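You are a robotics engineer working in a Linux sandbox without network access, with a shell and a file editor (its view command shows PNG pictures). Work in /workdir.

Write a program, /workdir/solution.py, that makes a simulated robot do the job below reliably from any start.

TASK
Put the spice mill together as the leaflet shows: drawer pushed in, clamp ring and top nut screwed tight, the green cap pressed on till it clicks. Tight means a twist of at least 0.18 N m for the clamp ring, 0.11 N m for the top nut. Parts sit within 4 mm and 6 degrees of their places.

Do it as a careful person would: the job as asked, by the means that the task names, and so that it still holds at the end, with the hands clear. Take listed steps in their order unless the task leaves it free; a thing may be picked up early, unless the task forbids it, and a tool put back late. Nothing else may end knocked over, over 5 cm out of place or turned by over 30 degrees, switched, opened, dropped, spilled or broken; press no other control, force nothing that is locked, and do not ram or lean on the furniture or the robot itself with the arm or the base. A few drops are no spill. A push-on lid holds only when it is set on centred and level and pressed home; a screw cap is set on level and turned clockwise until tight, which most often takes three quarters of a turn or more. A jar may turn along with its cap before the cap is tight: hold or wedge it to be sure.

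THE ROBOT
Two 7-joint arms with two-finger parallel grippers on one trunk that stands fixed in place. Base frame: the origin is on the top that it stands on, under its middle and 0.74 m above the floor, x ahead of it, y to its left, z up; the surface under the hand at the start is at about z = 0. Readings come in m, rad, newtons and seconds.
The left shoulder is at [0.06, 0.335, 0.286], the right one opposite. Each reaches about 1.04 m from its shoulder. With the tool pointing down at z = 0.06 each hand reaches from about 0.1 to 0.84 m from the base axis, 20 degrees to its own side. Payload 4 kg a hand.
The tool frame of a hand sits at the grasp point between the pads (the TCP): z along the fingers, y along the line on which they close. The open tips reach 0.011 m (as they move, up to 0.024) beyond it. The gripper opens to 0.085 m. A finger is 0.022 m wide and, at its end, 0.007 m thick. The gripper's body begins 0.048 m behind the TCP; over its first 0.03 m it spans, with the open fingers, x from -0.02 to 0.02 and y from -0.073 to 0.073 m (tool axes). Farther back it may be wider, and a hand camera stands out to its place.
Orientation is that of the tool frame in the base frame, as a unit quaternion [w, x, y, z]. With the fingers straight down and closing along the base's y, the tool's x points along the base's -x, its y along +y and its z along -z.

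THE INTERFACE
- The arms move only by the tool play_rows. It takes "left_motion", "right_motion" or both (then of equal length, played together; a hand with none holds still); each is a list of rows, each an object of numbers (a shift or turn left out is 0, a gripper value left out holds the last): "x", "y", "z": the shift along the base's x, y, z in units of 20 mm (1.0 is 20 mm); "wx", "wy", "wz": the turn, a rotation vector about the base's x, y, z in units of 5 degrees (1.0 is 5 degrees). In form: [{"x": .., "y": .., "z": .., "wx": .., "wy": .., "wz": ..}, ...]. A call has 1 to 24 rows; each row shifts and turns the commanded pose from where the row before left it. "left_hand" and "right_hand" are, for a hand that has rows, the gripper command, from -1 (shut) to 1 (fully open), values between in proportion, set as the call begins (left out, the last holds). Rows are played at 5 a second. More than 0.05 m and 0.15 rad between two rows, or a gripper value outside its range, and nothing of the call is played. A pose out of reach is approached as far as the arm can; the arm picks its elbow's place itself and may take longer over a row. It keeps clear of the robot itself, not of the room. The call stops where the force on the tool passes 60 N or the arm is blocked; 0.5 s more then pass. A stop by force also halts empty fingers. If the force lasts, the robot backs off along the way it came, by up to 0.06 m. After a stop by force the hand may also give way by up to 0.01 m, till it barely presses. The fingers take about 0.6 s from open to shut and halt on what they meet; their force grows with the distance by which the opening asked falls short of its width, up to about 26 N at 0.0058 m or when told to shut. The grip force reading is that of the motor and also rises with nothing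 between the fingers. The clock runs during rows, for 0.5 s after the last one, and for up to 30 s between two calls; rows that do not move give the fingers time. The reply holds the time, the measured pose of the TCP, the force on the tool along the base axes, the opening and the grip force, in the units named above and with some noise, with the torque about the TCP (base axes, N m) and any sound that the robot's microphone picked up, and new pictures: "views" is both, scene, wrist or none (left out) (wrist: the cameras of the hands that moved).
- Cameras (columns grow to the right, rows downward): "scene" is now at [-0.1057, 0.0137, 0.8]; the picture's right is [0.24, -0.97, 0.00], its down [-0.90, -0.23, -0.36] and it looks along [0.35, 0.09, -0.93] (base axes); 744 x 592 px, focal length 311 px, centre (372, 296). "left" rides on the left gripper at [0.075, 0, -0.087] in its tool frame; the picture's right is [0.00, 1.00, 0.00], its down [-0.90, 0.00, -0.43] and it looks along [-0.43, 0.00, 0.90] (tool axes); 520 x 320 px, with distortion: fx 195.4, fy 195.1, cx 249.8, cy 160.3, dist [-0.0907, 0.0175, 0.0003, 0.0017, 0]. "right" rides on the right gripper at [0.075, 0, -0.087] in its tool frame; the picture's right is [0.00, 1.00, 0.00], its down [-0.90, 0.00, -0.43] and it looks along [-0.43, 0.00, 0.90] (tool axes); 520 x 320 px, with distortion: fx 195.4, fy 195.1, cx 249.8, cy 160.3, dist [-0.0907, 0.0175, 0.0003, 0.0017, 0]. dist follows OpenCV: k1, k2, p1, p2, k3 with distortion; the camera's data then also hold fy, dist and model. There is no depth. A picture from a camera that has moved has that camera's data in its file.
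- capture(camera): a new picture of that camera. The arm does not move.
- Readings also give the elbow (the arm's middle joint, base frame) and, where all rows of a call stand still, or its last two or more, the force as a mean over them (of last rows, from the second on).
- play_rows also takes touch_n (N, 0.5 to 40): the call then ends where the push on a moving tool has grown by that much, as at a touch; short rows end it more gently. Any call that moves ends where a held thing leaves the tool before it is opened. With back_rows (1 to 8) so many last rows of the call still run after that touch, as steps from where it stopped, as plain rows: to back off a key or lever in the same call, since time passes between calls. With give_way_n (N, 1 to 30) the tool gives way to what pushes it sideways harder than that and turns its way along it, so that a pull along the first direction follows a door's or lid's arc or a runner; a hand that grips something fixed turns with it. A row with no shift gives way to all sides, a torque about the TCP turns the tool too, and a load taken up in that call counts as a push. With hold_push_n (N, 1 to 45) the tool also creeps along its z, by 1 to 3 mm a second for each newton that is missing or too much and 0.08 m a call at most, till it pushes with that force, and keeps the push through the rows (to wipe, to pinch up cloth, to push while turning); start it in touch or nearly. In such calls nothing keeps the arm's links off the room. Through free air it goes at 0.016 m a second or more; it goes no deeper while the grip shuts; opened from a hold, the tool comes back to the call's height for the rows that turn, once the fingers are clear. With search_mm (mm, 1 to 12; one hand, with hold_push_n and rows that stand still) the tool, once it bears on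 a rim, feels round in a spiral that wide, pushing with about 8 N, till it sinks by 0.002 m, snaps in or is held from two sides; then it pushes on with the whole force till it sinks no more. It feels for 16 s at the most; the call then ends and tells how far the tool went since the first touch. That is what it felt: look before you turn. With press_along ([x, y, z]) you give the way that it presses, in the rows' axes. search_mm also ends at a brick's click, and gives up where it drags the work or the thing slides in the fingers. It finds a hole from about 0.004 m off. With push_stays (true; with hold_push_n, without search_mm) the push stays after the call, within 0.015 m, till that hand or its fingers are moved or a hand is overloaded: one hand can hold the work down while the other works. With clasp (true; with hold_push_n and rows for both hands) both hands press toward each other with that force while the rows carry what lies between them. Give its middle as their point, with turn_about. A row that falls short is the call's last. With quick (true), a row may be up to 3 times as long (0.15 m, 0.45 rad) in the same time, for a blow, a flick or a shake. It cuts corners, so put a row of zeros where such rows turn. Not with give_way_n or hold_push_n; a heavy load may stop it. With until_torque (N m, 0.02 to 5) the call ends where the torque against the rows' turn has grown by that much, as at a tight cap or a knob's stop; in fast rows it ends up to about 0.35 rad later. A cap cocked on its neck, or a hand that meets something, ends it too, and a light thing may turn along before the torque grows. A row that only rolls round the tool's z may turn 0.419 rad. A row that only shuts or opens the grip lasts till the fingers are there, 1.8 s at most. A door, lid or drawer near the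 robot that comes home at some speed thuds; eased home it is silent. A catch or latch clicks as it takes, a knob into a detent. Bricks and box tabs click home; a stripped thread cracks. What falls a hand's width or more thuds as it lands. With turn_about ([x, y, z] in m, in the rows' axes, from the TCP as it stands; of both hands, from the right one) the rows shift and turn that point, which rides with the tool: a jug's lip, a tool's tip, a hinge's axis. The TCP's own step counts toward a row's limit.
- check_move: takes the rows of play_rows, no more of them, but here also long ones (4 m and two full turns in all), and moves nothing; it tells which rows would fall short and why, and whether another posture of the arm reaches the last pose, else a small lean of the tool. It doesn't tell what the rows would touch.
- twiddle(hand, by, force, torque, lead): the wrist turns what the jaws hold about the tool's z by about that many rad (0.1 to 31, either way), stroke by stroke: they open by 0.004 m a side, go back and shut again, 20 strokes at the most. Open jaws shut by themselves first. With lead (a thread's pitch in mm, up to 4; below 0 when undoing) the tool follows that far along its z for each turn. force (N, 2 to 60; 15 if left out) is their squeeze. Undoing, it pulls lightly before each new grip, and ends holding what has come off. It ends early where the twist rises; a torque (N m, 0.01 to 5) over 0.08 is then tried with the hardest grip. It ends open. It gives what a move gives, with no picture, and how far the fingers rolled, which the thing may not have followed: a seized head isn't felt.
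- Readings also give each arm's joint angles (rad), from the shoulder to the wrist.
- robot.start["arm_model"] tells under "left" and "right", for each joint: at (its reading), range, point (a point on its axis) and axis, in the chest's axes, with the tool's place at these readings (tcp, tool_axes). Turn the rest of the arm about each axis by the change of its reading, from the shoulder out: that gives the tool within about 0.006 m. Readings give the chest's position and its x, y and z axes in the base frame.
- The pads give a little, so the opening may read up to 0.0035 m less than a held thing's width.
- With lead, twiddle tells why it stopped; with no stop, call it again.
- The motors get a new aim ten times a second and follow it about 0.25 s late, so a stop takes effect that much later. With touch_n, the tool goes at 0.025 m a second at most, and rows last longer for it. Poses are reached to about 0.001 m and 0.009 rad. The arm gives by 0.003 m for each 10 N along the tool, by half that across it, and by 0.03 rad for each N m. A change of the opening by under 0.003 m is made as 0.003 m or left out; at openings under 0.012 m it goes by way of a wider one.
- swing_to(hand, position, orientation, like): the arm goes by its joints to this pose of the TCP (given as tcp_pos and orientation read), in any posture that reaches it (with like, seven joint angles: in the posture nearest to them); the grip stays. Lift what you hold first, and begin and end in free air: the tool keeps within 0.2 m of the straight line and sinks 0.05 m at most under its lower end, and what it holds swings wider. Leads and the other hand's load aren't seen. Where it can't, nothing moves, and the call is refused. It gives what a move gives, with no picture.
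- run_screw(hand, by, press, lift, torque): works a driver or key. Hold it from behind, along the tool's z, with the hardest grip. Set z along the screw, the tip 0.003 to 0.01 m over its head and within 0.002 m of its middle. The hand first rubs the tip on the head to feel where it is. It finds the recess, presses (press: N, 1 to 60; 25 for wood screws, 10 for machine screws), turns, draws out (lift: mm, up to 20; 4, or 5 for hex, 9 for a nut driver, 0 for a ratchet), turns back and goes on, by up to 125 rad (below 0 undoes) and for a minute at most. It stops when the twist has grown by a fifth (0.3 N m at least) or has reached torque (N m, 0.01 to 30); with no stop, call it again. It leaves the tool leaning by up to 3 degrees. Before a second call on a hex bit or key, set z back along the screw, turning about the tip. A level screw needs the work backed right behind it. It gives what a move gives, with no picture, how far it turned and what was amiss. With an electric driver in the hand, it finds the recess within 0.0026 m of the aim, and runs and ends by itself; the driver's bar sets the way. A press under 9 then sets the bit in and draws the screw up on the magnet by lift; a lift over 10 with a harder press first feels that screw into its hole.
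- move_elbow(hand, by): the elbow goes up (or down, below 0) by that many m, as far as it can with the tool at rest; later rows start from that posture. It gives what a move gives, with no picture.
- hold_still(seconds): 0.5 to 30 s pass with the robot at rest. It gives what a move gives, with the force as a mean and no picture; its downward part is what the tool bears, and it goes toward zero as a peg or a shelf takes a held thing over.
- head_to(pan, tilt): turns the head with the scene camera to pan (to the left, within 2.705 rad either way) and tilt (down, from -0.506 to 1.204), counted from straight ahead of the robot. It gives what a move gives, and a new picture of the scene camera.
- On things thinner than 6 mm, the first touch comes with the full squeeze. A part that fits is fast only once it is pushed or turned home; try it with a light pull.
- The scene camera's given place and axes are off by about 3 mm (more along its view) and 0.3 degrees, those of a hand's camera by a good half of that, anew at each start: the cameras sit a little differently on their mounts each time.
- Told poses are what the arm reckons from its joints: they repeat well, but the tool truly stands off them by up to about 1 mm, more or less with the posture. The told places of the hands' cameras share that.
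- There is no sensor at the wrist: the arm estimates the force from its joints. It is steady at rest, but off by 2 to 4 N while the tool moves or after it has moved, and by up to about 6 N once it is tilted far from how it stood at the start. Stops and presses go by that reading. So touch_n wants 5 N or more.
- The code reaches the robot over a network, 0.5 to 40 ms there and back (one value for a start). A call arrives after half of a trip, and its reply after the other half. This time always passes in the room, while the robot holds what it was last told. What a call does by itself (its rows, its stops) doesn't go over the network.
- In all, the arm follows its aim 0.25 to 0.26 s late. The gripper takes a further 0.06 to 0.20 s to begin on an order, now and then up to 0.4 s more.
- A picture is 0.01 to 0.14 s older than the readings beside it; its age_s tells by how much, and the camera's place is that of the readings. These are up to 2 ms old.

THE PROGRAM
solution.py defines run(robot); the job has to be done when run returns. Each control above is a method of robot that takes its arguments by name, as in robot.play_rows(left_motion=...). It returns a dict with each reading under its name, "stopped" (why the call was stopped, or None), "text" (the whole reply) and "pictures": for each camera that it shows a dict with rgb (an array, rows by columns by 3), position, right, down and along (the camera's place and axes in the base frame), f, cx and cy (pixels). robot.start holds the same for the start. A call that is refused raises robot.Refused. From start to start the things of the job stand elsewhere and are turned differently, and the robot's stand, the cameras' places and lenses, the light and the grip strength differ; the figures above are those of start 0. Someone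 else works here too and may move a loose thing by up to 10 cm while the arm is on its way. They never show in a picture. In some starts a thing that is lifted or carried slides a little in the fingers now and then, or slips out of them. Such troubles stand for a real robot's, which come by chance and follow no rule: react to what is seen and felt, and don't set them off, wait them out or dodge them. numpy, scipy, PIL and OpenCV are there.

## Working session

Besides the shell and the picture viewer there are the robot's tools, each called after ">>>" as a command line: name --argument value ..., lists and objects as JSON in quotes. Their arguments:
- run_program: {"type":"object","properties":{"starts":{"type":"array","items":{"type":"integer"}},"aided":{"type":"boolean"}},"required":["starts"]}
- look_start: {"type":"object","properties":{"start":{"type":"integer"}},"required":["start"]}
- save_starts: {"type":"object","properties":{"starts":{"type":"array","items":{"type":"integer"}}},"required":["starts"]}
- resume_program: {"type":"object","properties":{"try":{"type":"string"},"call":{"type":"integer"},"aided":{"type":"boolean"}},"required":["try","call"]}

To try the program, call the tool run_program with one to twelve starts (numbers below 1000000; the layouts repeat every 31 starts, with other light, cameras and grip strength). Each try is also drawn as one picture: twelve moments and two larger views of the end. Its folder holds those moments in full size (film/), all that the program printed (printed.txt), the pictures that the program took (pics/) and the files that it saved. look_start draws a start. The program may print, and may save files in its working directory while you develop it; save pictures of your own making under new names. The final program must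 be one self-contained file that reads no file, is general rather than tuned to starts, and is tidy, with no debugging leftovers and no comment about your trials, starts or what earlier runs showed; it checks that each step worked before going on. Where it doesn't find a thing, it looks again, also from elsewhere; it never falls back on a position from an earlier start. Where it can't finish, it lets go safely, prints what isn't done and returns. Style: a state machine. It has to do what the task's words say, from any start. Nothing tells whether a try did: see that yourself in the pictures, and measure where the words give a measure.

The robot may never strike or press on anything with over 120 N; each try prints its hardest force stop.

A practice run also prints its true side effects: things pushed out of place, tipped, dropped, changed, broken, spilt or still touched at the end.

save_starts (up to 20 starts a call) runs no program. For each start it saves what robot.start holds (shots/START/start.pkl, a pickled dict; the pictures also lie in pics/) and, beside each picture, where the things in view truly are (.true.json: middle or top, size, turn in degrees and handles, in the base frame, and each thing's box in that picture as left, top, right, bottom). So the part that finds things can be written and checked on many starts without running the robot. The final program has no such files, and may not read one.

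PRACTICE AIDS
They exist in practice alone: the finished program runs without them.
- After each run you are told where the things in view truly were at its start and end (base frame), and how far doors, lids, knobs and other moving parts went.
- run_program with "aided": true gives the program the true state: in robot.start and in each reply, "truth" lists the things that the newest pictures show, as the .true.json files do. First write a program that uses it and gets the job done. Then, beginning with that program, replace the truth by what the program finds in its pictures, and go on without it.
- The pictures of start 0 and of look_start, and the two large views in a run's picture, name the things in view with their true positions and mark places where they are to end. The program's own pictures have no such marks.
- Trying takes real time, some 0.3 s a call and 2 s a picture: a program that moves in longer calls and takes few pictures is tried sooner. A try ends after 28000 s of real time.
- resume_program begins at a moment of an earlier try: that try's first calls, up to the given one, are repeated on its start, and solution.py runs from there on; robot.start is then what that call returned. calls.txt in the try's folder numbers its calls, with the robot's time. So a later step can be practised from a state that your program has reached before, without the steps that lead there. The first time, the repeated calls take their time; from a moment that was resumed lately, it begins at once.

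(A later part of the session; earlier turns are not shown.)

View /workdir/pics/a.png

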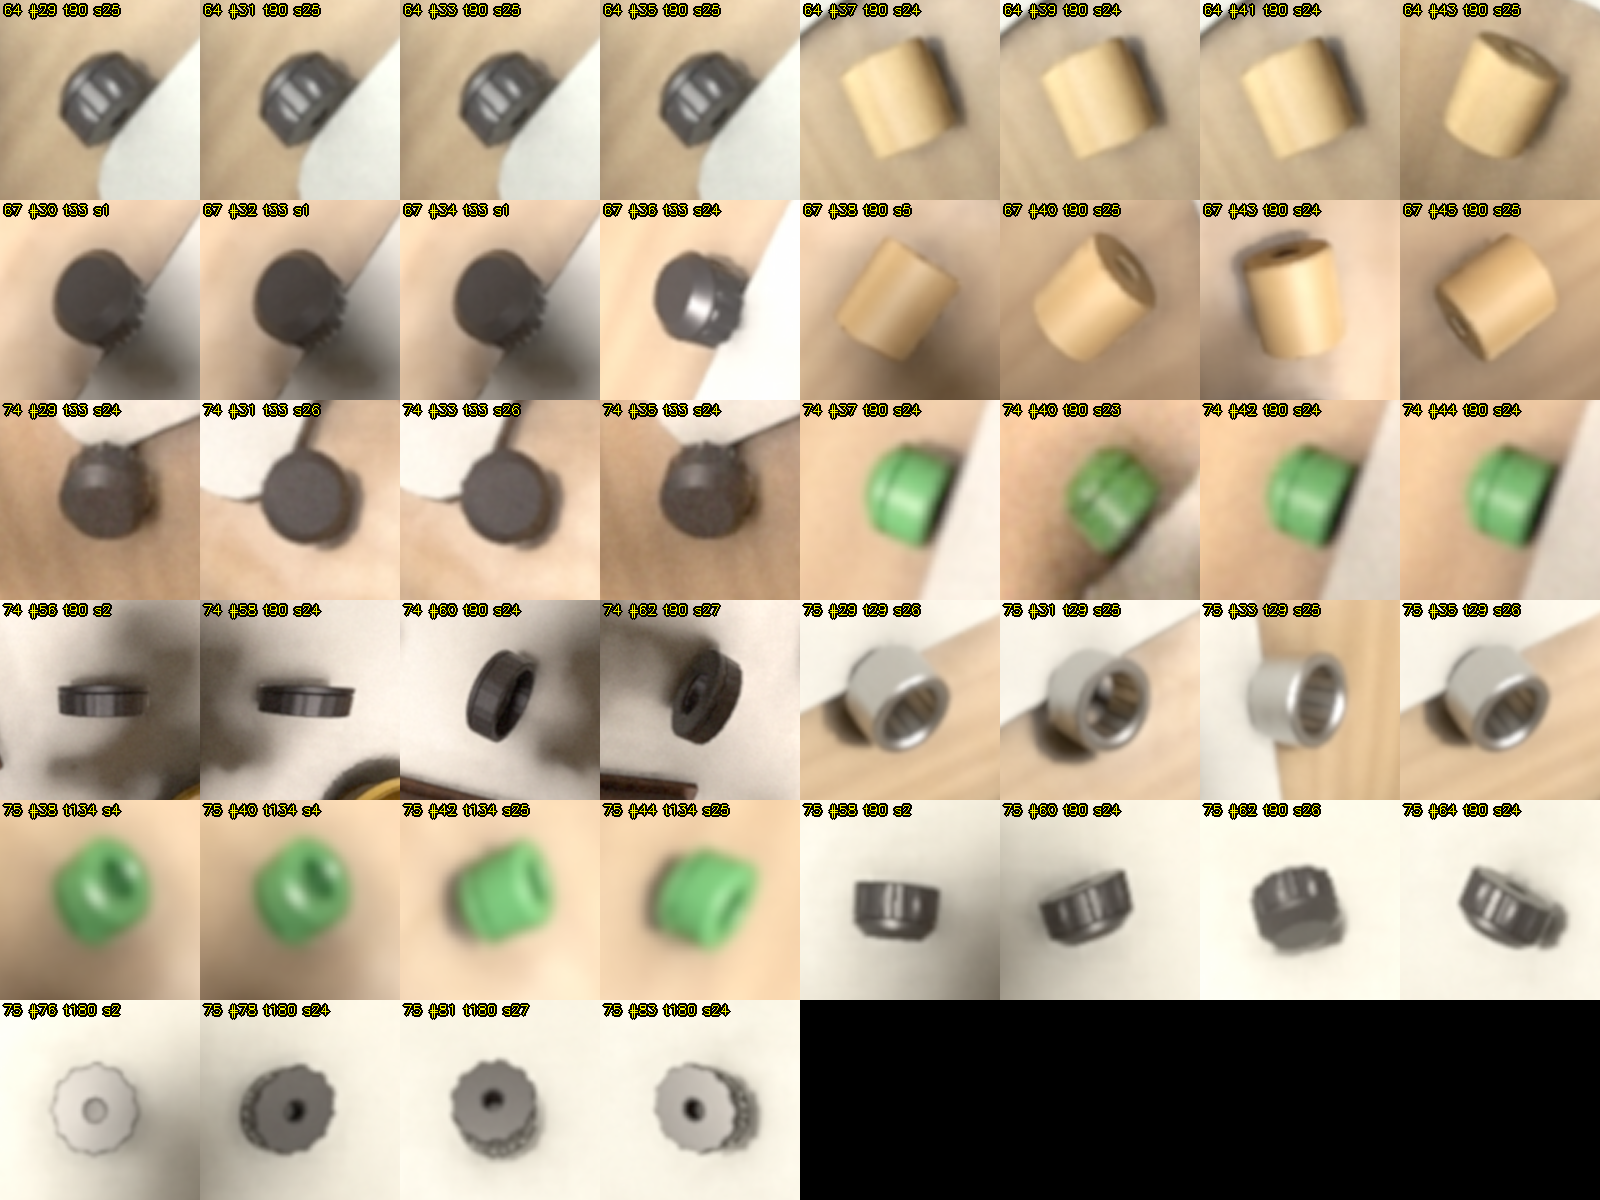

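```bash
cd /workdir && ls && wc -l src/*.py && cat mk
```

```text
bak
both
dbg.py
dev.py
dv1.py
ex.py
ex1.py
ex2.py
ex3.py
ex4.py
ex5.py
ex6.py
ex7.py
ex8.py
exlib.py
fake.py
fitdim.py
kin0.py
lib0.py
mk
pics
runs
rv.py
shots
show.py
solution.py
src
start0
sub.py
sv.py
t.py
t2.py
t3.py
t4.py
t5.py
tab.py
tp.py
tp2.py
tsv.py
v1.py
vis0.py
worlds
   253 src/a_geom.py
   124 src/b_parts.py
   240 src/c_view.py
   238 src/e_arm.py
   470 src/f_plan.py
   227 src/g_find.py
    58 src/h_move.py
   253 src/i_scout.py
   436 src/j_fit.py
   123 src/k_job.py
  2422 total
#!/bin/sh
# mk            -> clean final program;  mk dev "python lines" -> with logging
cd /workdir
if [ "$1" = dev ]; then (cat src/[a-y]_*.py dbg.py; echo "$2") > solution.py; else cat src/[a-y]_*.py > solution.py; fi
python3 -c "import ast;ast.parse(open('solution.py').read())"; python3 -m pyflakes solution.py 2>/dev/null | head
```

```bash
cd /workdir && cat src/a_geom.py src/b_parts.py
```

```text
import copy
import functools
import itertools
import operator
from dataclasses import dataclass, replace
from enum import Enum

import cv2
import numpy as np
from scipy import ndimage
from scipy.spatial.transform import Rotation

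# ----------------------------------------------------------------------------
# Geometry
# ----------------------------------------------------------------------------

MM = 1e-3
EX, EY, EZ = np.eye(3)
by_cost = operator.itemgetter(0)


def unit(v):
    v = np.asarray(v, float)
    return v / (np.linalg.norm(v, axis=-1, keepdims=True) + 1e-12)


def turn(vector):
    return Rotation.from_rotvec(np.array(vector, float)).as_matrix()


def about(axis, degrees):
    return turn(unit(axis) * np.radians(degrees))


def turn_between(start, end):
    """The rotation vector that takes one orientation to another."""
    return Rotation.from_matrix(end @ start.T).as_rotvec()


def angle(a, b):
    return float(np.degrees(np.arccos(np.clip(unit(a) @ unit(b), -1, 1))))


def wrap(degrees, period=360.0):
    return (degrees + period / 2) % period - period / 2


def heading(degrees):
    return about(EZ, degrees) @ EX


def bearing(v):
    return float(np.degrees(np.arctan2(v[1], v[0])))


def frame(z, x):
    """The orientation with this z axis whose x axis lies nearest to x."""
    z = unit(z)
    x = np.asarray(x, float) - z * (z @ x)
    if np.linalg.norm(x) < 1e-6:
        return frame(z, np.roll(z, 1) + [0.1, 0.2, 0.3])
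    x = unit(x)
    return np.column_stack([x, np.cross(z, x), z])


def swung(a, b):
    """The shortest rotation that takes direction a to direction b."""
    return turn(unit(np.cross(a, b)) * np.radians(angle(a, b)))


def level(v):
    return np.asarray(v) * [1, 1, 0]


def length(v):
    return float(np.linalg.norm(v))


class Pose:
    """A place and an orientation; `a @ b` chains poses, `a(points)` maps points."""

    def __init__(self, p=(0, 0, 0), R=None):
        self.p = np.array(p, float)
        self.R = np.eye(3) if R is None else np.array(R, float)

    def __matmul__(self, other):
        return Pose(self(other.p), self.R @ other.R)

    def __call__(self, points):
        return np.asarray(points) @ self.R.T + self.p

    @property
    def inv(self):
        return Pose(-self.p @ self.R, self.R.T)

    @property
    def z(self):
        return self.R[:, 2]

    @property
    def yaw(self):
        return bearing(self.R[:, 0])

    @property
    def tilt(self):
        return angle(self.z, EZ)

    def shifted(self, shift):
        return Pose(self.p + shift, self.R)

    def turned(self, rotation, pivot):
        return Pose(rotation @ (self.p - pivot) + pivot, rotation @ self.R)


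# ----------------------------------------------------------------------------
# Solids and the edges that a camera sees of them (sizes are given in mm)
# ----------------------------------------------------------------------------


def along_line(a, b, spacing):
    n = max(1, int(round(np.linalg.norm(b - a) / spacing)))
    points = a + np.outer((np.arange(n) + 0.5) / n, b - a)
    return points, np.tile(unit(b - a), (n, 1))


class Block:
    def __init__(self, xs, ys, zs):
        self.span = np.sort(np.array([xs, ys, zs], float)) * MM
        self.middle = self.span.mean(1)
        self.half = self.span[:, 1] - self.middle
        self.corners = np.array(list(itertools.product(*self.span)))
        self.lines = [(self.corners[i], self.corners[i | bit])
                      for bit in (1, 2, 4) for i in range(8) if not i & bit]

    def distance(self, points):
        d = np.abs(points - self.middle) - self.half
        return np.maximum(np.maximum(d[..., 0], d[..., 1]), d[..., 2])

    def creases(self, spacing):
        return [along_line(a, b, spacing) for a, b in self.lines]

    def contours(self, eye, spacing):
        return []


class Lathe:
    """A turned solid, from its anticlockwise outline of (radius, height)."""

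    CELL = 0.25 * MM

    def __init__(self, outline, at=(0, 0, 0), axis=EZ):
        self.outline = np.array(outline, float) * MM
        self.pose = Pose(np.array(at) * MM, frame(axis, EX))
        self.back = self.pose.inv
        self.origin = np.array([0, self.outline[:, 1].min() - 4 * MM])
        cells = (self.outline - self.origin) / self.CELL
        size = cells.max(0).astype(int) + 17
        filled = np.zeros(size[::-1], np.uint8)
        cv2.fillPoly(filled, [np.round(cells).astype(np.int32)], 1)
        self.field = self.CELL * (ndimage.distance_transform_edt(1 - filled)
                                  - np.maximum(ndimage.distance_transform_edt(filled) - 1, 0))

    def distance(self, points):
        local = self.back(points)
        r = np.hypot(local[..., 0], local[..., 1]) / self.CELL
        z = (local[..., 2] - self.origin[1]) / self.CELL
        j = np.clip(r + 0.5, 0, self.field.shape[1] - 1).astype(int)
        i = np.clip(z + 0.5, 0, self.field.shape[0] - 1).astype(int)
        return self.field[i, j] + self.CELL * np.maximum(np.hypot(r - j, z - i) - 1, 0)

    def creases(self, spacing):
        rings = []
        for r, z in self.outline[self.outline[:, 0] > 0]:
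            a = np.linspace(0, 2 * np.pi, max(6, int(2 * np.pi * r / spacing)), endpoint=False)
            c, s = np.cos(a), np.sin(a)
            rings.append((self.pose(np.column_stack([r * c, r * s, z + 0 * a])),
                          np.column_stack([-s, c, 0 * a]) @ self.pose.R.T))
        return rings

    def contours(self, eye, spacing):
        eye = self.back(eye)
        far, towards = np.hypot(eye[0], eye[1]) + 1e-9, np.arctan2(eye[1], eye[0])
        lines = []
        for (r0, z0), (r1, z1) in zip(self.outline, np.roll(self.outline, -1, 0)):
            if z1 - z0 < 1.5 * MM:
                continue
            cosine = (r0 + (r1 - r0) / (z1 - z0) * (eye[2] - z0)) / far
            if abs(cosine) < 1:
                for a in towards + np.arccos(cosine) * np.array([-1, 1]):
                    ends = self.pose([[r * np.cos(a), r * np.sin(a), z] for r, z in ((r0, z0), (r1, z1))])
                    lines.append(along_line(*ends, spacing))
        return lines


class Shape:
    """A rigid thing made of solids."""

    def __init__(self, *solids):
        self.solids = solids
        self.crease_cache = {}
        self.points = self.creases(4 * MM)[0]
        self.low, self.high = self.points.min(0), self.points.max(0)
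        self.middle = (self.low + self.high) / 2
        self.radius = float(np.linalg.norm(self.points - self.middle, axis=1).max())

    def distance(self, points):
        return np.min([solid.distance(points) for solid in self.solids], axis=0)

    def gap(self, points, most):
        """The least distance to these points, as far as it is under `most`."""
        near = points[((points > self.low - most) & (points < self.high + most)).all(1)]
        return min(most, self.distance(near).min()) if len(near) else most

    def creases(self, spacing):
        if spacing not in self.crease_cache:
            pieces = [piece for solid in self.solids for piece in solid.creases(spacing)]
            self.crease_cache[spacing] = [np.vstack(part) for part in zip(*pieces)]
        return self.crease_cache[spacing]

    def hides(self, points, eye):
        """Which points, in its own frame, this thing covers as seen from the eye."""
        rays = unit(eye - points)
        nearest = np.einsum('ij,ij->i', self.middle - points, rays)
        miss = np.linalg.norm(points + rays * nearest[:, None] - self.middle, axis=1)
        gone = np.maximum(nearest - self.radius, 0.6 * MM)
        hidden = np.zeros(len(points), bool)
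        live = np.flatnonzero(miss < self.radius)
        steps = np.arange(8)
        stride = np.full(len(points), 0.5 * MM)
        while len(live):
            t = gone[live, None] + stride[live, None] * steps
            depth = self.distance(points[live, None] + t[..., None] * rays[live, None])
            hidden[live] = (depth < -0.2 * MM).any(1)
            gone[live] = t[:, -1] + np.maximum(depth[:, -1], stride[live])
            stride[live] = np.minimum(stride[live] * 2, 3 * MM)
            live = live[~hidden[live] & (gone[live] < nearest[live] + self.radius)]
        return hidden

    def edges(self, eye, spacing):
        """Points and tangents, in its own frame, of the edges in sight from the eye."""
        spacing = 2.0 ** (round(2 * np.log2(spacing)) / 2)
        pieces = [self.creases(spacing)] + [c for s in self.solids for c in s.contours(eye, spacing)]
        points, tangents = (np.vstack(part) for part in zip(*pieces))
        seen = ~self.hides(points, eye)
        return points[seen], tangents[seen]


def gap_between(shape, pose, other, other_pose, most):
    relation = other_pose.inv @ pose
    middle = relation(shape.middle)
    if length(middle - np.clip(middle, other.low, other.high)) > shape.radius + most:
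        return most
    return min(other.gap(relation(shape.points), most), shape.gap(relation.inv(other.points), most))


# ----------------------------------------------------------------------------
# The mill's parts, each with its origin under its axis
# ----------------------------------------------------------------------------


def ring(bore, radius, height):
    return Shape(Lathe([(bore, 0), (radius, 0), (radius, height), (bore, height)]))


BOX = Shape(Block((-64, 64), (-64, 64), (0, 8)), Block((-60, 60), (-60, 60), (52, 66)),
            Block((-54, -43.5), (-54, 54), (8, 52)), Block((43.5, 54), (-54, 54), (8, 52)),
            Block((-54, 54), (44, 54), (8, 52)),
            Lathe([(18.8, 66), (21.7, 66), (21.7, 82), (18.8, 82)]))
DRAWER = Shape(Block((-49, 49), (-40, -33.6), (0, 40)), Block((-36.5, 36.5), (-33.6, 55.7), (0, 4)),
               Block((-41.2, -36.5), (-33.6, 60.5), (0, 36)), Block((36.5, 41.2), (-33.6, 60.5), (0, 36)),
               Block((-41.2, 41.2), (55.7, 60.5), (0, 36)),
               Lathe([(0, 0), (3.5, 0), (3.5, 10.5), (8.4, 10.5), (8.4, 19.5), (0, 19.5)], (0, -40, 21), -EY))
BURR = ring(14.2, 17.6, 22)
CLAMP = Shape(Lathe([(23, 0), (27, 0), (27, 16), (15, 16), (15, 12), (23, 12)]))
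SPINDLE = Shape(Lathe([(0, 0), (2.8, 0), (2.8, 10), (11.5, 10), (11.5, 14), (7, 32), (5.5, 32), (5.5, 104),
                       (3.9, 104), (3.9, 117), (3, 117), (3, 131), (0, 131)]))
HOPPER = Shape(Lathe([(28, 0), (30.6, 0), (30.6, 6.5), (47, 37.5), (47, 46), (44.2, 46), (44.2, 37),
                      (15.3, 7.7), (15.3, 6), (28, 6)]))
LID = Shape(Lathe([(5.9, 0), (43, 0), (43, 6), (48, 6), (48, 10), (14, 10), (14, 24), (5.9, 24)]))
WASHER = ring(6.4, 11.8, 8)
CRANK = Shape(Lathe([(4.1, 0), (11.1, 0), (11.1, 11), (4.1, 11)]), Block((8, 55), (-7.1, 7.1), (0, 5.2)),
              Lathe([(0, 0), (11, 0), (11, 10), (3.4, 10), (3.4, 45.5), (0, 45.5)], (62, 0, 0)))
COLLAR = ring(3.9, 9.9, 8)
NUT = Shape(Lathe([(3, 0), (13.6, 0), (13.6, 15), (11.5, 17), (0, 17), (0, 12), (3, 12)]))
KNOB = ring(4.2, 12.9, 26)
CAP = Shape(Lathe([(3.3, 0), (7.9, 0), (7.9, 10), (5, 13), (0, 13), (0, 9), (3.3, 9)]))
PIN = np.array([62, 0, 0]) * MM
CRANK_WITH_KNOB = Shape(*CRANK.solids, Lathe([(0, 11), (12.9, 11), (12.9, 37), (0, 37)], PIN / MM))
HOLDER = ring(9, 15, 20)
BOARD = Shape(Block((-140, 140), (-420, 420), (0, 12)))
BOARD_TOP = BOARD.high[2]
LEAFLET = Shape(Block((-3, 0), (-210, 210), (0, 300)))
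SPINDLE_IN_HOLDER = Shape(*SPINDLE.solids, *HOLDER.solids)


@dataclass(frozen=True)
class Colour:
    """Against the board's white: the logs of red over green and of green over blue, and how much darker."""
    red: float = 0.02
    yellow: float = 0.0
    dark: float = 0.0


WALNUT, BRASS = Colour(0.27, 0.16), Colour(0.24, 0.68)


@dataclass(frozen=True)
class Handle:
    """A stretch of a part that the pads can take, between two heights (mm).

    It is round, or with `wall` a wall whose faces look that way (degrees).
    """
    width: float
    low: float
    high: float
    at: tuple = (0, 0)
    wall: float = None

    def point(self, height):
        return np.array([*self.at, height]) * MM


@dataclass(eq=False)
class Part:
    """A part of the mill: `seat` is its place in the box's frame (mm), `tumbles` the tilts it may fall into."""
    name: str
    shape: Shape
    colour: Colour
    handles: list
    seat: tuple = (0, 0, 0)
    tumbles: tuple = ()
    round: bool = True
    spare_handles: int = 0
    pose: Pose = None
    fitted: bool = False
    screwed: float = 0.0
    misses: int = 0

    @property
    def reversible(self):
        return self.tumbles == (90,)

    @property
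    def middle(self):
        return self.pose(self.shape.middle)

    @property
    def tint(self):
        """Its colour, unless it is bare metal, which mirrors whatever is near."""
        return None if self.colour.dark else self.colour

    @property
    def fitting_handles(self):
        return self.handles[:len(self.handles) - self.spare_handles]


def mill_parts():
    """The parts in the leaflet's order."""
    rim = [Handle(2.8, 38, 46, tuple(45.6 * heading(a)[:2]), a) for a in range(0, 360, 15)]
    walls = [Handle(6.4, 21, 40, (21.5, -36.8), 90), Handle(6.4, 21, 40, (-21.5, -36.8), 90),
             Handle(4.7, 14, 36, (0, 58.1), 90), Handle(4.7, 14, 36, (38.8, 5), 0), Handle(4.7, 14, 36, (-38.8, 5), 0)]
    hub_and_pin = [Handle(22.5, 1.5, 11, wall=90), Handle(7, 22, 46, (62, 0))]
    return [
        Part('box', BOX, WALNUT, [Handle(45, 68, 82)], round=False),
        Part('drawer', DRAWER, Colour(0.21, 0.38), walls, (0, -20.4, 10), (90, 180, 270), False, spare_handles=3),
        Part('burr ring', BURR, Colour(dark=0.3), [Handle(36, 8, 22)], (0, 0, 66), (90,)),
        Part('clamp ring', CLAMP, Colour(dark=0.6), [Handle(54, 2, 16)], (0, 0, 76), (90, 180)),
        Part('spindle', SPINDLE, Colour(dark=0.2), [Handle(11, 80, 104)], (0, 0, 54), (94,)),
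        Part('hopper', HOPPER, Colour(0.33, 1.0), rim, (0, 0, 86), (66, 180)),
        Part('lid', LID, WALNUT, [Handle(28, 12, 24)], (0, 0, 126), (158, 180)),
        Part('thrust washer', WASHER, Colour(-0.3, -0.44), [Handle(24, 1.2, 8)], (0, 0, 150), (90,)),
        Part('crank', CRANK, Colour(0.65, 0.04), hub_and_pin, (0, 0, 158), (95, 265), False, spare_handles=1),
        Part('lock collar', COLLAR, BRASS, [Handle(20, 1.2, 8)], (0, 0, 171), (90,)),
        Part('top nut', NUT, Colour(dark=1.0), [Handle(28, 1.5, 15)], (0, 0, 179), (90, 180)),
        Part('knob', KNOB, Colour(0.16, 0.3), [Handle(26, 8, 26)], (62, 0, 169), (90,)),
        Part('cap', CAP, Colour(-0.44, 0.42), [Handle(16, 1.5, 10)], (62, 0, 196), (90, 135, 180)),
    ]
```

```bash
cd /workdir && cat src/c_view.py
```

```text
# ----------------------------------------------------------------------------
# Pictures and fitting shapes to them
# ----------------------------------------------------------------------------

INDEPENDENT_EDGES = 60
GAMMA = 2.2


def edge_directions(rgb):
    """A picture's gradients as doubled angles, with a length of nearly 1 on a clear edge."""
    gx, gy = (cv2.Sobel(rgb, cv2.CV_32F, *d, scale=1 / 8) for d in ((1, 0), (0, 1)))
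    xx, yy, xy = (gx * gx).sum(2), (gy * gy).sum(2), (gx * gy).sum(2)
    return np.dstack([xx - yy, 2 * xy]) / (xx + yy + (0.05 * (rgb.mean(2) + 25)) ** 2)[..., None]


class View:
    """A picture with its camera's pose, and the things known to be in its way."""

    def __init__(self, picture, camera=None):
        self.light = cv2.GaussianBlur(np.asarray(picture['rgb'], np.float32) ** GAMMA, (0, 0), 0.6)
        self.rgb = self.light ** (1 / GAMMA)
        self.size = np.array(self.rgb.shape[1::-1])
        self.camera = camera or told_camera(picture)
        self.focal = np.array([picture['f'], picture.get('fy', picture['f'])])
        self.centre = np.array([picture['cx'], picture['cy']])
        self.dist = np.asarray(picture.get('dist', np.zeros(5)), float)
        self.clear = np.ones(self.rgb.shape[:2], bool)
        self.screens = []
        self.tool = None
        self.white = None
        self.likenesses = {}
        self.directions = edge_directions(self.rgb)

    def pixels(self, points):
        local = (np.asarray(points) - self.camera.p) @ self.camera.R
        depth = np.maximum(local[..., 2], 1e-4)
        x, y = np.clip(local[..., 0] / depth, -3, 3), np.clip(local[..., 1] / depth, -3, 3)
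        k1, k2, p1, p2, k3 = self.dist
        r2 = x * x + y * y
        scale = 1 + r2 * (k1 + r2 * (k2 + r2 * k3))
        bent = np.stack([x * scale + 2 * p1 * x * y + p2 * (r2 + 2 * x * x),
                         y * scale + p1 * (r2 + 2 * y * y) + 2 * p2 * x * y], -1)
        return bent * self.focal + self.centre

    def covered(self, bodies):
        """The pixels that these convex bodies, each given by its corners, cover."""
        covered = np.zeros(self.clear.shape, np.uint8)
        for corners in bodies:
            ahead = corners[(corners - self.camera.p) @ self.camera.z > 0.01]
            if len(ahead) > 2:
                cv2.fillConvexPoly(covered, cv2.convexHull(np.round(self.pixels(ahead)).astype(np.int32)), 1)
        return cv2.dilate(covered, np.ones((3, 3), np.uint8)) > 0

    def masked(self, bodies):
        """This picture without what the bodies cover."""
        view = copy.copy(self)
        view.clear, view.screens = self.clear & ~self.covered(bodies), []
        return view

    def shows(self, uv, border=2):
        inside = ((uv >= border) & (uv <= self.size - 1 - border)).all(-1)
        return inside & self.lookup(self.clear, uv)

    def lookup(self, image, uv):
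        cell = np.clip(uv + 0.5, 0, self.size - 1).astype(int)
        return image[cell[..., 1], cell[..., 0]]

    @staticmethod
    def sample(image, uv):
        uv = np.asarray(uv, np.float32)
        return cv2.remap(image, uv[..., 0], uv[..., 1], cv2.INTER_LINEAR, borderMode=cv2.BORDER_REPLICATE)

    def metres_per_pixel(self, point):
        return float(np.linalg.norm(point - self.camera.p) / self.focal[0])

    def unscreened(self, points):
        free = np.ones(len(points), bool)
        for shape, pose in self.screens:
            back = pose.inv
            free &= ~shape.hides(back(points), back(self.camera.p))
        return free

    def edges(self, shape, pose, pitch=2.5):
        """The shape's edges that this picture should show, about `pitch` pixels apart."""
        middle = pose(shape.middle)
        spacing = max(pitch * self.metres_per_pixel(middle), shape.radius / 30)
        points, tangents = shape.edges(pose.inv(self.camera.p), spacing)
        placed = pose(points)
        keep = self.shows(self.pixels(placed)) & self.unscreened(placed)
        return points[keep], tangents[keep]

    def normals(self, points, tangents):
        uv = self.pixels(points)
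        run = unit(self.pixels(points + 0.1 * MM * tangents) - uv)
        return uv, np.column_stack([-run[:, 1], run[:, 0]])

    def nearest_edges(self, uv, normals, reach):
        """For each pixel, how far along its normal the likeliest edge lies, and how clear it is."""
        offsets = np.arange(-np.ceil(2 * reach) - 1.5, np.ceil(2 * reach) + 1.6, 0.5)
        line = uv[:, None] + offsets[:, None] * normals[:, None]
        side = np.column_stack([normals[:, 1], -normals[:, 0]])[:, None]
        light = sum(self.sample(self.light, line + k * side) for k in (-1, 0, 1)) / 3
        tone = light ** (1 / GAMMA)
        slope = np.linalg.norm(light[:, 2:] - light[:, :-2], axis=2)
        contrast = np.linalg.norm(tone[:, 2:] - tone[:, :-2], axis=2) / (tone[:, 1:-1].mean(2) + 40)
        before, here, after = slope[:, :-2], slope[:, 1:-1], slope[:, 2:]
        clarity = contrast[:, 1:-1] ** 2 / (contrast[:, 1:-1] ** 2 + 0.06 ** 2)
        clarity *= (here >= before) & (here > after)
        places = offsets[2:-2] + 0.25 * (after - before) / np.maximum(2 * here - before - after, 1e-6)
        best = np.argmax(clarity * np.exp(-0.5 * (offsets[2:-2] / reach) ** 2), axis=1)
        rows = np.arange(len(uv))
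        return np.where(clarity[rows, best] > 0, places[rows, best], 0), clarity[rows, best]

    def agreement(self, uv, normals):
        """How well the picture's gradients line up with these normals, from -1 to 1."""
        found = self.lookup(self.directions, uv)
        nx, ny = normals[..., 0], normals[..., 1]
        return found[..., 0] * (nx * nx - ny * ny) + found[..., 1] * 2 * nx * ny

    def matches(self, colour):
        """For each pixel, how like this colour it is, from 0 to 1."""
        tone = np.log((self.rgb + 8) / (self.white + 8))
        chroma, wanted = tone[..., :2] - tone[..., 1:], np.array([colour.red, colour.yellow])
        strength = np.clip(chroma @ wanted / (wanted @ wanted), 0.6, 1.5)
        leeway = 0.04 + 0.12 * length(wanted) + 0.05 * np.clip(-tone[..., 1], 0, 1.5)
        like = np.exp(-0.5 * (np.linalg.norm(chroma - strength[..., None] * wanted, axis=2) / leeway) ** 2)
        return (like * np.clip(-tone[..., 1] / colour.dark, 0, 1) ** 2 if colour.dark else like).astype(np.float32)

    def likeness(self, colour):
        """For each pixel, how much of this colour there is within two pixels of it; any colour will do for None."""
        if colour not in self.likenesses:
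            like = cv2.medianBlur(self.matches(colour), 3) if colour else np.ones(self.clear.shape, np.float32)
            self.likenesses[colour] = cv2.dilate(like, cv2.getStructuringElement(cv2.MORPH_ELLIPSE, (5, 5)))
        return self.likenesses[colour]

    def nearness(self, uv):
        """For each pixel, how near it is to one of these, from 0 to 1."""
        blank = np.ones(self.clear.shape, np.uint8)
        blank[tuple(np.round(uv[self.shows(uv)]).astype(int).T[::-1])] = 0
        return np.exp(-0.5 * (np.minimum(cv2.distanceTransform(blank, cv2.DIST_L2, 3), 9) / 1.8) ** 2)


def told_camera(picture):
    axes = np.column_stack([picture['right'], picture['down'], picture['along']])
    return Pose(picture['position'], Rotation.from_matrix(axes).as_matrix())


def freedom(shift, degrees, axes=None):
    """How far a fit may stray: mm along and degrees about each of these axes."""
    axes = np.eye(3) if axes is None else axes
    spread = np.concatenate([np.broadcast_to(shift, 3) * MM, np.radians(np.broadcast_to(degrees, 3))])
    return np.kron(np.eye(2), axes.T) / spread[:, None]


@dataclass
class Fit:
    pose: Pose
    support: float = 0.0
    samples: int = 0


def fit_shape(shape, guess, views, prior, reaches=(3, 2, 1.2, 0.8), carriers=None, colour=None):
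    """Pulls a shape's edges onto those of its colour in the views, held back by the prior.

    With carriers, the pose is counted from each view's own carrier (the hand that holds the thing).
    """
    pose, support, count = guess, 0.0, 0
    carriers = carriers or [Pose()] * len(views)
    for stage, reach in enumerate(reaches):
        if stage % 2 == 0:
            edges = [view.edges(shape, carrier @ pose) for view, carrier in zip(views, carriers)]
        middle = pose(shape.middle)
        rows, gaps, weights, shares = [], [], [], []
        for view, carrier, (points, tangents) in zip(views, carriers, edges):
            if len(points) < 4:
                continue
            placed = carrier(pose(points))
            uv, normals = view.normals(placed, tangents @ (carrier.R @ pose.R).T)
            gap, clarity = view.nearest_edges(uv, normals, reach)
            pull = np.column_stack([((view.pixels(placed + 0.1 * MM * axis) - uv) * normals).sum(1)
                                    for axis in carrier.R.T]) / (0.1 * MM)
            rows.append(np.hstack([pull, np.cross(pose(points) - middle, pull)]))
            gaps.append(gap)
            weights.append(clarity * view.lookup(view.likeness(colour), uv))
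            shares.append(np.full(len(gap), min(1, INDEPENDENT_EDGES / len(gap))))
        if not rows:
            return Fit(guess)
        rows, gaps, weights = np.vstack(rows), np.concatenate(gaps), np.concatenate(weights)
        strayed = np.concatenate([middle - guess(shape.middle), turn_between(guess.R, pose.R)])
        step = np.zeros(6)
        for _ in range(4):
            trust = np.concatenate(shares) * weights / (1 + ((gaps - rows @ step) / (0.6 * reach)) ** 2) ** 2
            step = np.linalg.solve(rows.T @ (rows * trust[:, None]) + prior.T @ prior,
                                   rows.T @ (trust * gaps) - prior.T @ prior @ strayed)
        pose = pose.turned(turn(step[3:]), middle).shifted(step[:3])
        support, count = float(np.mean(weights * np.exp(-0.5 * ((gaps - rows @ step) / 0.7) ** 2))), len(gaps)
    return Fit(pose, support, count)


def grid(step, *reaches):
    """Shifts (m) on a grid of this step that reaches so many mm either way along each axis."""
    return np.array(list(itertools.product(*(np.arange(-(r // step), r // step + 0.5) * step for r in reaches)))) * MM


def sweep(shape, views, pose, shifts, colour=None):
    """How well the pictures' edges agree with a shape's at each of these shifts from a pose."""
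    middle = pose(shape.middle)
    total, count = 0.0, 1e-9
    for view in views:
        spacing = max(3 * view.metres_per_pixel(middle), shape.radius / 12)
        points, tangents = shape.edges(pose.inv(view.camera.p), spacing)
        placed = pose(points)
        normals = view.normals(placed, tangents @ pose.R.T)[1]
        uv = view.pixels(placed + shifts[:, None])
        seen = view.shows(uv) & view.unscreened(placed)
        weight = seen * view.lookup(view.likeness(colour), uv)
        total = total + (view.agreement(uv, normals) * weight).sum(1)
        count = count + 0.7 * seen.sum(1) + 0.4 * len(points)
    return total / count


def find_shape(shape, view, poses, shifts, prior, carrier=Pose(), colour=None, margin=0.0):
    """Sweeps a shape over all these poses and shifts, and gives the best fit from the likeliest of them.

    A fit that is shifted far has to beat one that is not by the margin.
    """
    def doubt(shift):
        return margin * np.minimum(1, np.linalg.norm(shift, axis=-1) / (4 * MM)) ** 2

    scores = np.array([sweep(shape, [view], carrier @ pose, shifts @ carrier.R.T, colour) for pose in poses])
    scores -= doubt(shifts)
    fits = []
    while len(fits) < 4 and np.isfinite(scores.max()):
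        i, j = np.unravel_index(np.argmax(scores), scores.shape)
        fit = fit_shape(shape, poses[i].shifted(shifts[j]), [view], prior, (2, 1.5, 1.2, 0.8), [carrier], colour)
        fits.append((doubt(fit.pose.p - poses[i].p) - fit.support * fit.samples / (fit.samples + 15), fit))
        scores[max(0, i - 1):i + 2, np.linalg.norm(shifts - shifts[j], axis=1) < 2.5 * MM] = -np.inf
    return min(fits, key=by_cost)[1]
```

```bash
cd /workdir && cat src/g_find.py
```

```text
# ----------------------------------------------------------------------------
# Finding things in pictures
# ----------------------------------------------------------------------------

LEAFLET_LEAN = 28.7
FAINT, CLEAR, PLAIN = 0.14, 0.23, 0.4
PART_SEEN, MILL_SEEN = 0.3, 0.42


def find_board(view):
    poses = [Pose([0.33, 0, 0], about(EZ, yaw)) for yaw in np.arange(-6, 6.1, 1.0)]
    return find_shape(BOARD, view, poses, grid(5, 120, 300, 0), freedom((10, 10, 0.1), (0.01, 0.01, 1)))


def find_leaflet(view, board):
    pose = board @ Pose([BOARD.high[0], 0, 0], about(EY, LEAFLET_LEAN))
    return find_shape(LEAFLET, view, [pose], grid(4, 40, 320, 0), freedom((10, 10, 3), (0.3, 2, 2)))


def board_white(views, board):
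    """The board's colour as one camera shows it."""
    spots = board(grid(10, 120, 400, 0) + BOARD_TOP * EZ)
    samples = np.vstack([view.lookup(view.rgb, uv)[view.shows(uv)] for view in views for uv in [view.pixels(spots)]])
    return np.median(samples[samples.min(1) >= np.median(samples.min(1))], axis=0)


def floor_cells(centre, reach, step):
    xs, ys = (np.arange(-r, r, step) for r in reach)
    return np.stack(np.meshgrid(xs, ys, 0.0, indexing='ij'), -1)[:, :, 0] + level(centre)


def find_clutter(world, views):
    """Large things beside the board that do not look like the table, as one low shape."""
    step = 6
    cells = floor_cells(world.board.p, (0.2, 0.72), step * MM)
    beside = world.inside_board(cells) < -0.004
    odd, seen = np.zeros((2, *beside.shape))
    others = world.silhouettes()
    for view in views:
        uv = view.pixels(cells + 0.01 * EZ)
        shown = view.masked(others).shows(uv) & beside & (unit(view.camera.p - cells)[..., 2] > 0.55)
        tone = np.log(view.lookup(view.rgb, uv) + 8)
        chroma = tone[..., :2] - tone[..., 1:]
        odd += shown & (np.linalg.norm(chroma - np.median(chroma[shown], axis=0), axis=2) > 0.12)
        seen += shown
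    solid = ndimage.binary_fill_holes(ndimage.binary_closing(odd > 0.6 * seen, iterations=1))
    solid = ndimage.binary_opening(solid, ndimage.iterate_structure(ndimage.generate_binary_structure(2, 1), 4))
    blocks = []
    for row, line in zip(cells[::2] / MM, solid[::2]):
        for run, in ndimage.find_objects(ndimage.label(line)[0]):
            blocks.append(Block(row[0, 0] + [-step, step], row[[run.start, run.stop - 1], 1] + [-step, step], (0, 30)))
    return Shape(*blocks) if blocks else None


class Search:
    """The search for one loose part in some pictures, however it lies."""

    CELL = 3 * MM

    def __init__(self, world, part, views):
        self.world, self.part = world, part
        others = world.silhouettes(without=part)
        self.views = [view.masked(others) for view in views]
        self.shape, self.colour = part.shape, part.colour
        if part is world.in_holder:
            self.shape, self.colour = SPINDLE_IN_HOLDER, None
        self.size = self.shape.high - self.shape.low
        self.foot = np.ptp(self.shape.points[self.shape.points[:, 2] < 12 * MM * (not part.round) + MM], axis=0).max()
        rim = world.board(BOARD.creases(MM)[0])
        heaps = [block.corners for block in world.clutter.solids] if world.clutter else []
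        self.telling = {view: view.likeness(self.colour) * (view.clear & ~view.covered(heaps))
                        * (1 - view.nearness(view.pixels(rim))) for view in self.views}

    def likely_spots(self, centre, reach, count):
        """Places near the centre where edges of the part's colour run all ways, the likeliest first."""
        cells = floor_cells(centre, reach, self.CELL)
        slender = self.shape is SPINDLE_IN_HOLDER
        heights = np.array([0.15, 0.7, 0.95]) * self.size[2] if slender else [0.6 * self.size[2]]
        spread = (0.15 if slender else 0.3) * max(self.size[:2]) / self.CELL
        merit = 1.0
        for height in heights:
            total, weight = 0.0, 0.3
            for view in self.views:
                edges = view.directions * self.telling[view][..., None]
                edges = np.dstack([edges, np.linalg.norm(edges, axis=2)]).astype(np.float32)
                uv = view.pixels(cells + (BOARD_TOP / 2 + height) * EZ)
                seen = view.shows(uv) * np.clip((unit(view.camera.p - cells)[..., 2] - 0.45) / 0.3, 0, 1)
                edges = cv2.GaussianBlur(view.sample(cv2.GaussianBlur(edges, (0, 0), 1), uv), (0, 0), spread)
                total = total + seen * (edges[..., 2] - (0 if slender else 0.8) * np.linalg.norm(edges[..., :2], axis=2))
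                weight = weight + seen
            merit = merit * cv2.GaussianBlur(total / weight, (0, 0), 1) ** (1 / len(heights))
        peaks = (merit == ndimage.maximum_filter(merit, int(3 * spread) | 1)) & (merit > 0.2 * merit.max())
        return cells[peaks][np.argsort(-merit[peaks])[:count]]

    def resting(self, R, spot, ground):
        return Pose(level(spot - R @ self.shape.middle) + EZ * (ground - (self.shape.points @ R[2]).min()), R)

    def rests(self, spot, tumbled):
        """Poses in which the part may lie with its middle over a spot: flat, on the board's edge, or tumbled."""
        world, part = self.world, self.part
        period = 90 if part is world.box else 360
        count = round(period / min(20.0, np.degrees(7 * MM / self.shape.radius)))
        turns = [about(EZ, period * k / count) for k in range(count)]
        grounds = {world.ground(spot, side * (4 * MM + self.foot / 4)).item() for side in (-1, 1)}
        if tumbled:
            return [self.resting(R @ about(EX, tilt), spot, ground) for tilt in part.tumbles for ground in grounds
                    for R in (turns[:1] if part.round and tilt == 180 else turns)]
        upright = turns[:1] if part.round else turns
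        poses = [self.resting(R, spot, ground) for R in upright for ground in grounds]
        if -self.shape.radius < world.inside_board(spot) < self.shape.radius / 2:
            steepest = min(40.0, np.degrees(2 * BOARD_TOP / self.foot))
            poses += [self.resting(about(np.cross(EZ, world.outward(spot)), share * steepest) @ R, spot, 0.0)
                      for R in upright for share in ((0.5, 0.75, 1) if part.round else (0.6,))]
        return poses

    def settle(self, guess, views):
        """Fits the part from a guess; one that is all but flat on the ground is fitted as flat."""
        least = min(12.0, np.degrees(0.4 * BOARD_TOP / self.foot))
        pose = guess
        if self.shape is SPINDLE_IN_HOLDER:
            least = 2.0
            pose = fit_shape(self.shape, guess, views, freedom((5, 5, 0.3), (5, 5, 0.1)), (6, 4, 3, 2, 1.2, 0.8)).pose
        elif abs(wrap(guess.tilt, 180)) > least:
            by_edge = abs(self.world.inside_board(guess(self.shape.middle))) < self.shape.radius
            prior = freedom(3, 8) if by_edge else freedom((3, 3, 1), (2, 2, 12))
            pose = fit_shape(self.shape, guess, views, prior).pose
        if abs(wrap(pose.tilt, 180)) > least:
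            return pose
        R = swung(pose.z, EZ * np.sign(pose.z[2])) @ pose.R
        middle = pose(self.shape.middle)
        flat = self.resting(R, middle, self.world.ground(middle, 0.15 * self.foot).item())
        return fit_shape(self.shape, flat, views, freedom((4, 4, 0.3), (0.05, 0.05, 0.1 if self.part.round else 4))).pose

    def plausibility(self, pose):
        """Parts mostly stand flat or lean from the board to the table; they neither hover nor sink in."""
        points = pose(self.shape.points)
        sunk = np.minimum(BOARD_TOP - points[:, 2], self.world.inside_board(points)).max()
        astray = max(0.0, sunk - 2 * MM, self.world.headroom(self.shape, pose) - 2 * MM)
        propped = 1 < pose.tilt < 45 and points[:, 2].min() > 4 * MM and self.shape is not SPINDLE_IN_HOLDER
        return (1 if pose.tilt < 1 else 0.6 if propped else 0.95) / (1 + (astray / (4 * MM)) ** 2)

    def right_way_up(self, pose, view):
        """For a part with one open end: whether the end in sight has the dark hole that it should, from 0.5 to 1."""
        facing = unit(view.camera.p - pose.p) @ pose.z
        if self.shape not in (NUT, CAP) or abs(facing) < 0.4:
            return 1.0
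        height = self.size[2] * (facing > 0) * EZ
        middle, rim = (np.log(view.lookup(view.rgb, view.pixels(pose(
            [height + radius * heading(a) for a in range(0, 360, 30)]))).mean(1) + 8) for radius in (MM, 5.5 * MM))
        hole = np.clip((np.median(rim) - np.quantile(middle, 0.25) - 0.2) / 0.3, 0, 1)
        return 1 - 0.5 * abs(hole - (facing < 0))

    def sight(self, view, pose):
        """The share of the part that is in a picture and not behind anything."""
        points = pose(self.shape.points[::3])
        return view.shows(view.pixels(points)).mean()

    def quality(self, pose, views):
        """How well a pose fits: the part's edges have to be in the pictures, and the pictures' edges on the part."""
        shown, wanted, explained, present = 0.0, 1e-9, 0.0, 1e-9
        for view in views:
            points, tangents = view.edges(self.shape, pose, 1.2)
            if len(points) < 8:
                continue
            uv, normals = view.normals(pose(points), tangents @ pose.R.T)
            body = np.zeros(view.clear.shape, np.uint8)
            cv2.fillConvexPoly(body, cv2.convexHull(np.round(uv).astype(np.int32)), 1)
            weight = 1 - 0.6 * view.lookup(cv2.erode(body, np.ones((3, 3), np.uint8)), uv)
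            agreement = view.agreement(uv, normals) * view.lookup(view.likeness(self.colour), uv)
            shown += weight @ agreement * self.right_way_up(pose, view)
            wanted += weight.sum() + 8
            region = cv2.dilate(body, np.ones((9, 9), np.uint8)) > 0
            strength = (view.directions[region] ** 2).sum(1) * self.telling[view][region]
            explained += strength @ view.nearness(uv)[region]
            present += strength.sum()
        whole = max(self.sight(view, pose) for view in views)
        return max(shown, 0) / wanted * explained / present * min(1, whole + 0.1) ** 1.5 * self.plausibility(pose)

    def fit_near(self, spot, tumbled, again=2):
        """The best fit of the part near a spot."""
        shape = self.shape
        upright = self.resting(np.eye(3), spot, BOARD_TOP / 2)
        sight = [self.sight(view, upright) ** 3 / length(view.camera.p - spot) ** 2 for view in self.views]
        views = [self.views[k] for k in np.argsort(sight)[::-1][:3] if sight[k] >= 0.3 * max(sight)]
        poses = self.rests(spot, tumbled)
        broad = (2 * shape.radius if tumbled else length(self.size[:2])) / MM
        reach = max(4 + broad / 4, 0.4 * broad - 8)
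        shifts = grid(np.clip(broad / 30, 1.5, 3.5), reach, reach, 0)
        scores = np.array([sweep(shape, views[:2], pose, shifts, self.colour) for pose in poses])
        fits = [self.settle(poses[k].shifted(shifts[np.argmax(scores[k])]), views) for k in np.argsort(-scores.max(1))[:6]]
        best = max((Fit(pose, self.quality(pose, views)) for pose in fits), key=lambda fit: fit.support)
        middle = level(best.pose(shape.middle))
        if again and length(middle - spot) > 0.12 * broad * MM:
            return max(best, self.fit_near(middle, tumbled, again - 1), key=lambda fit: fit.support)
        return best

    def best(self, spots):
        """The best fit of the part near any of these spots."""
        best = Fit(None)
        small = self.shape.radius < 0.035
        for tumbled in (False, True)[:1 + (bool(self.part.tumbles) and self.shape is self.part.shape)]:
            for spot in spots:
                if small or best.support < (FAINT if tumbled else CLEAR):
                    fit = self.fit_near(level(spot), tumbled)
                    best = max(best, fit, key=lambda fit: fit.support)
        return best

    def anywhere(self, centre, reach):
        return self.best(self.likely_spots(centre, reach, 6))


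def plate_signs(view, pose):
    """For each quarter turn of a box so posed, how clearly the brass plate of its front shows; None if out of sight."""
    tone = np.log(view.rgb + 8)
    signs = []
    for quarter in range(4):
        side = pose @ Pose(R=about(EZ, 90 * quarter))
        strips = [side(grid(1, 6, 0, 2) * [2, 1, 1] + np.array([x, -60, 59]) * MM) for x in (0, -38, 38)]
        if unit(view.camera.p - strips[0][0]) @ -side.R[:, 1] < 0.35 or not all(
                (view.shows(view.pixels(strip)) & view.unscreened(strip)).mean() > 0.8 for strip in strips):
            signs.append(None)
            continue
        brass = [np.median(view.lookup(tone, view.pixels(strip)) @ [-1, 2, -1]) for strip in strips]
        signs.append(brass[0] - max(brass[1:]))
    return signs
```

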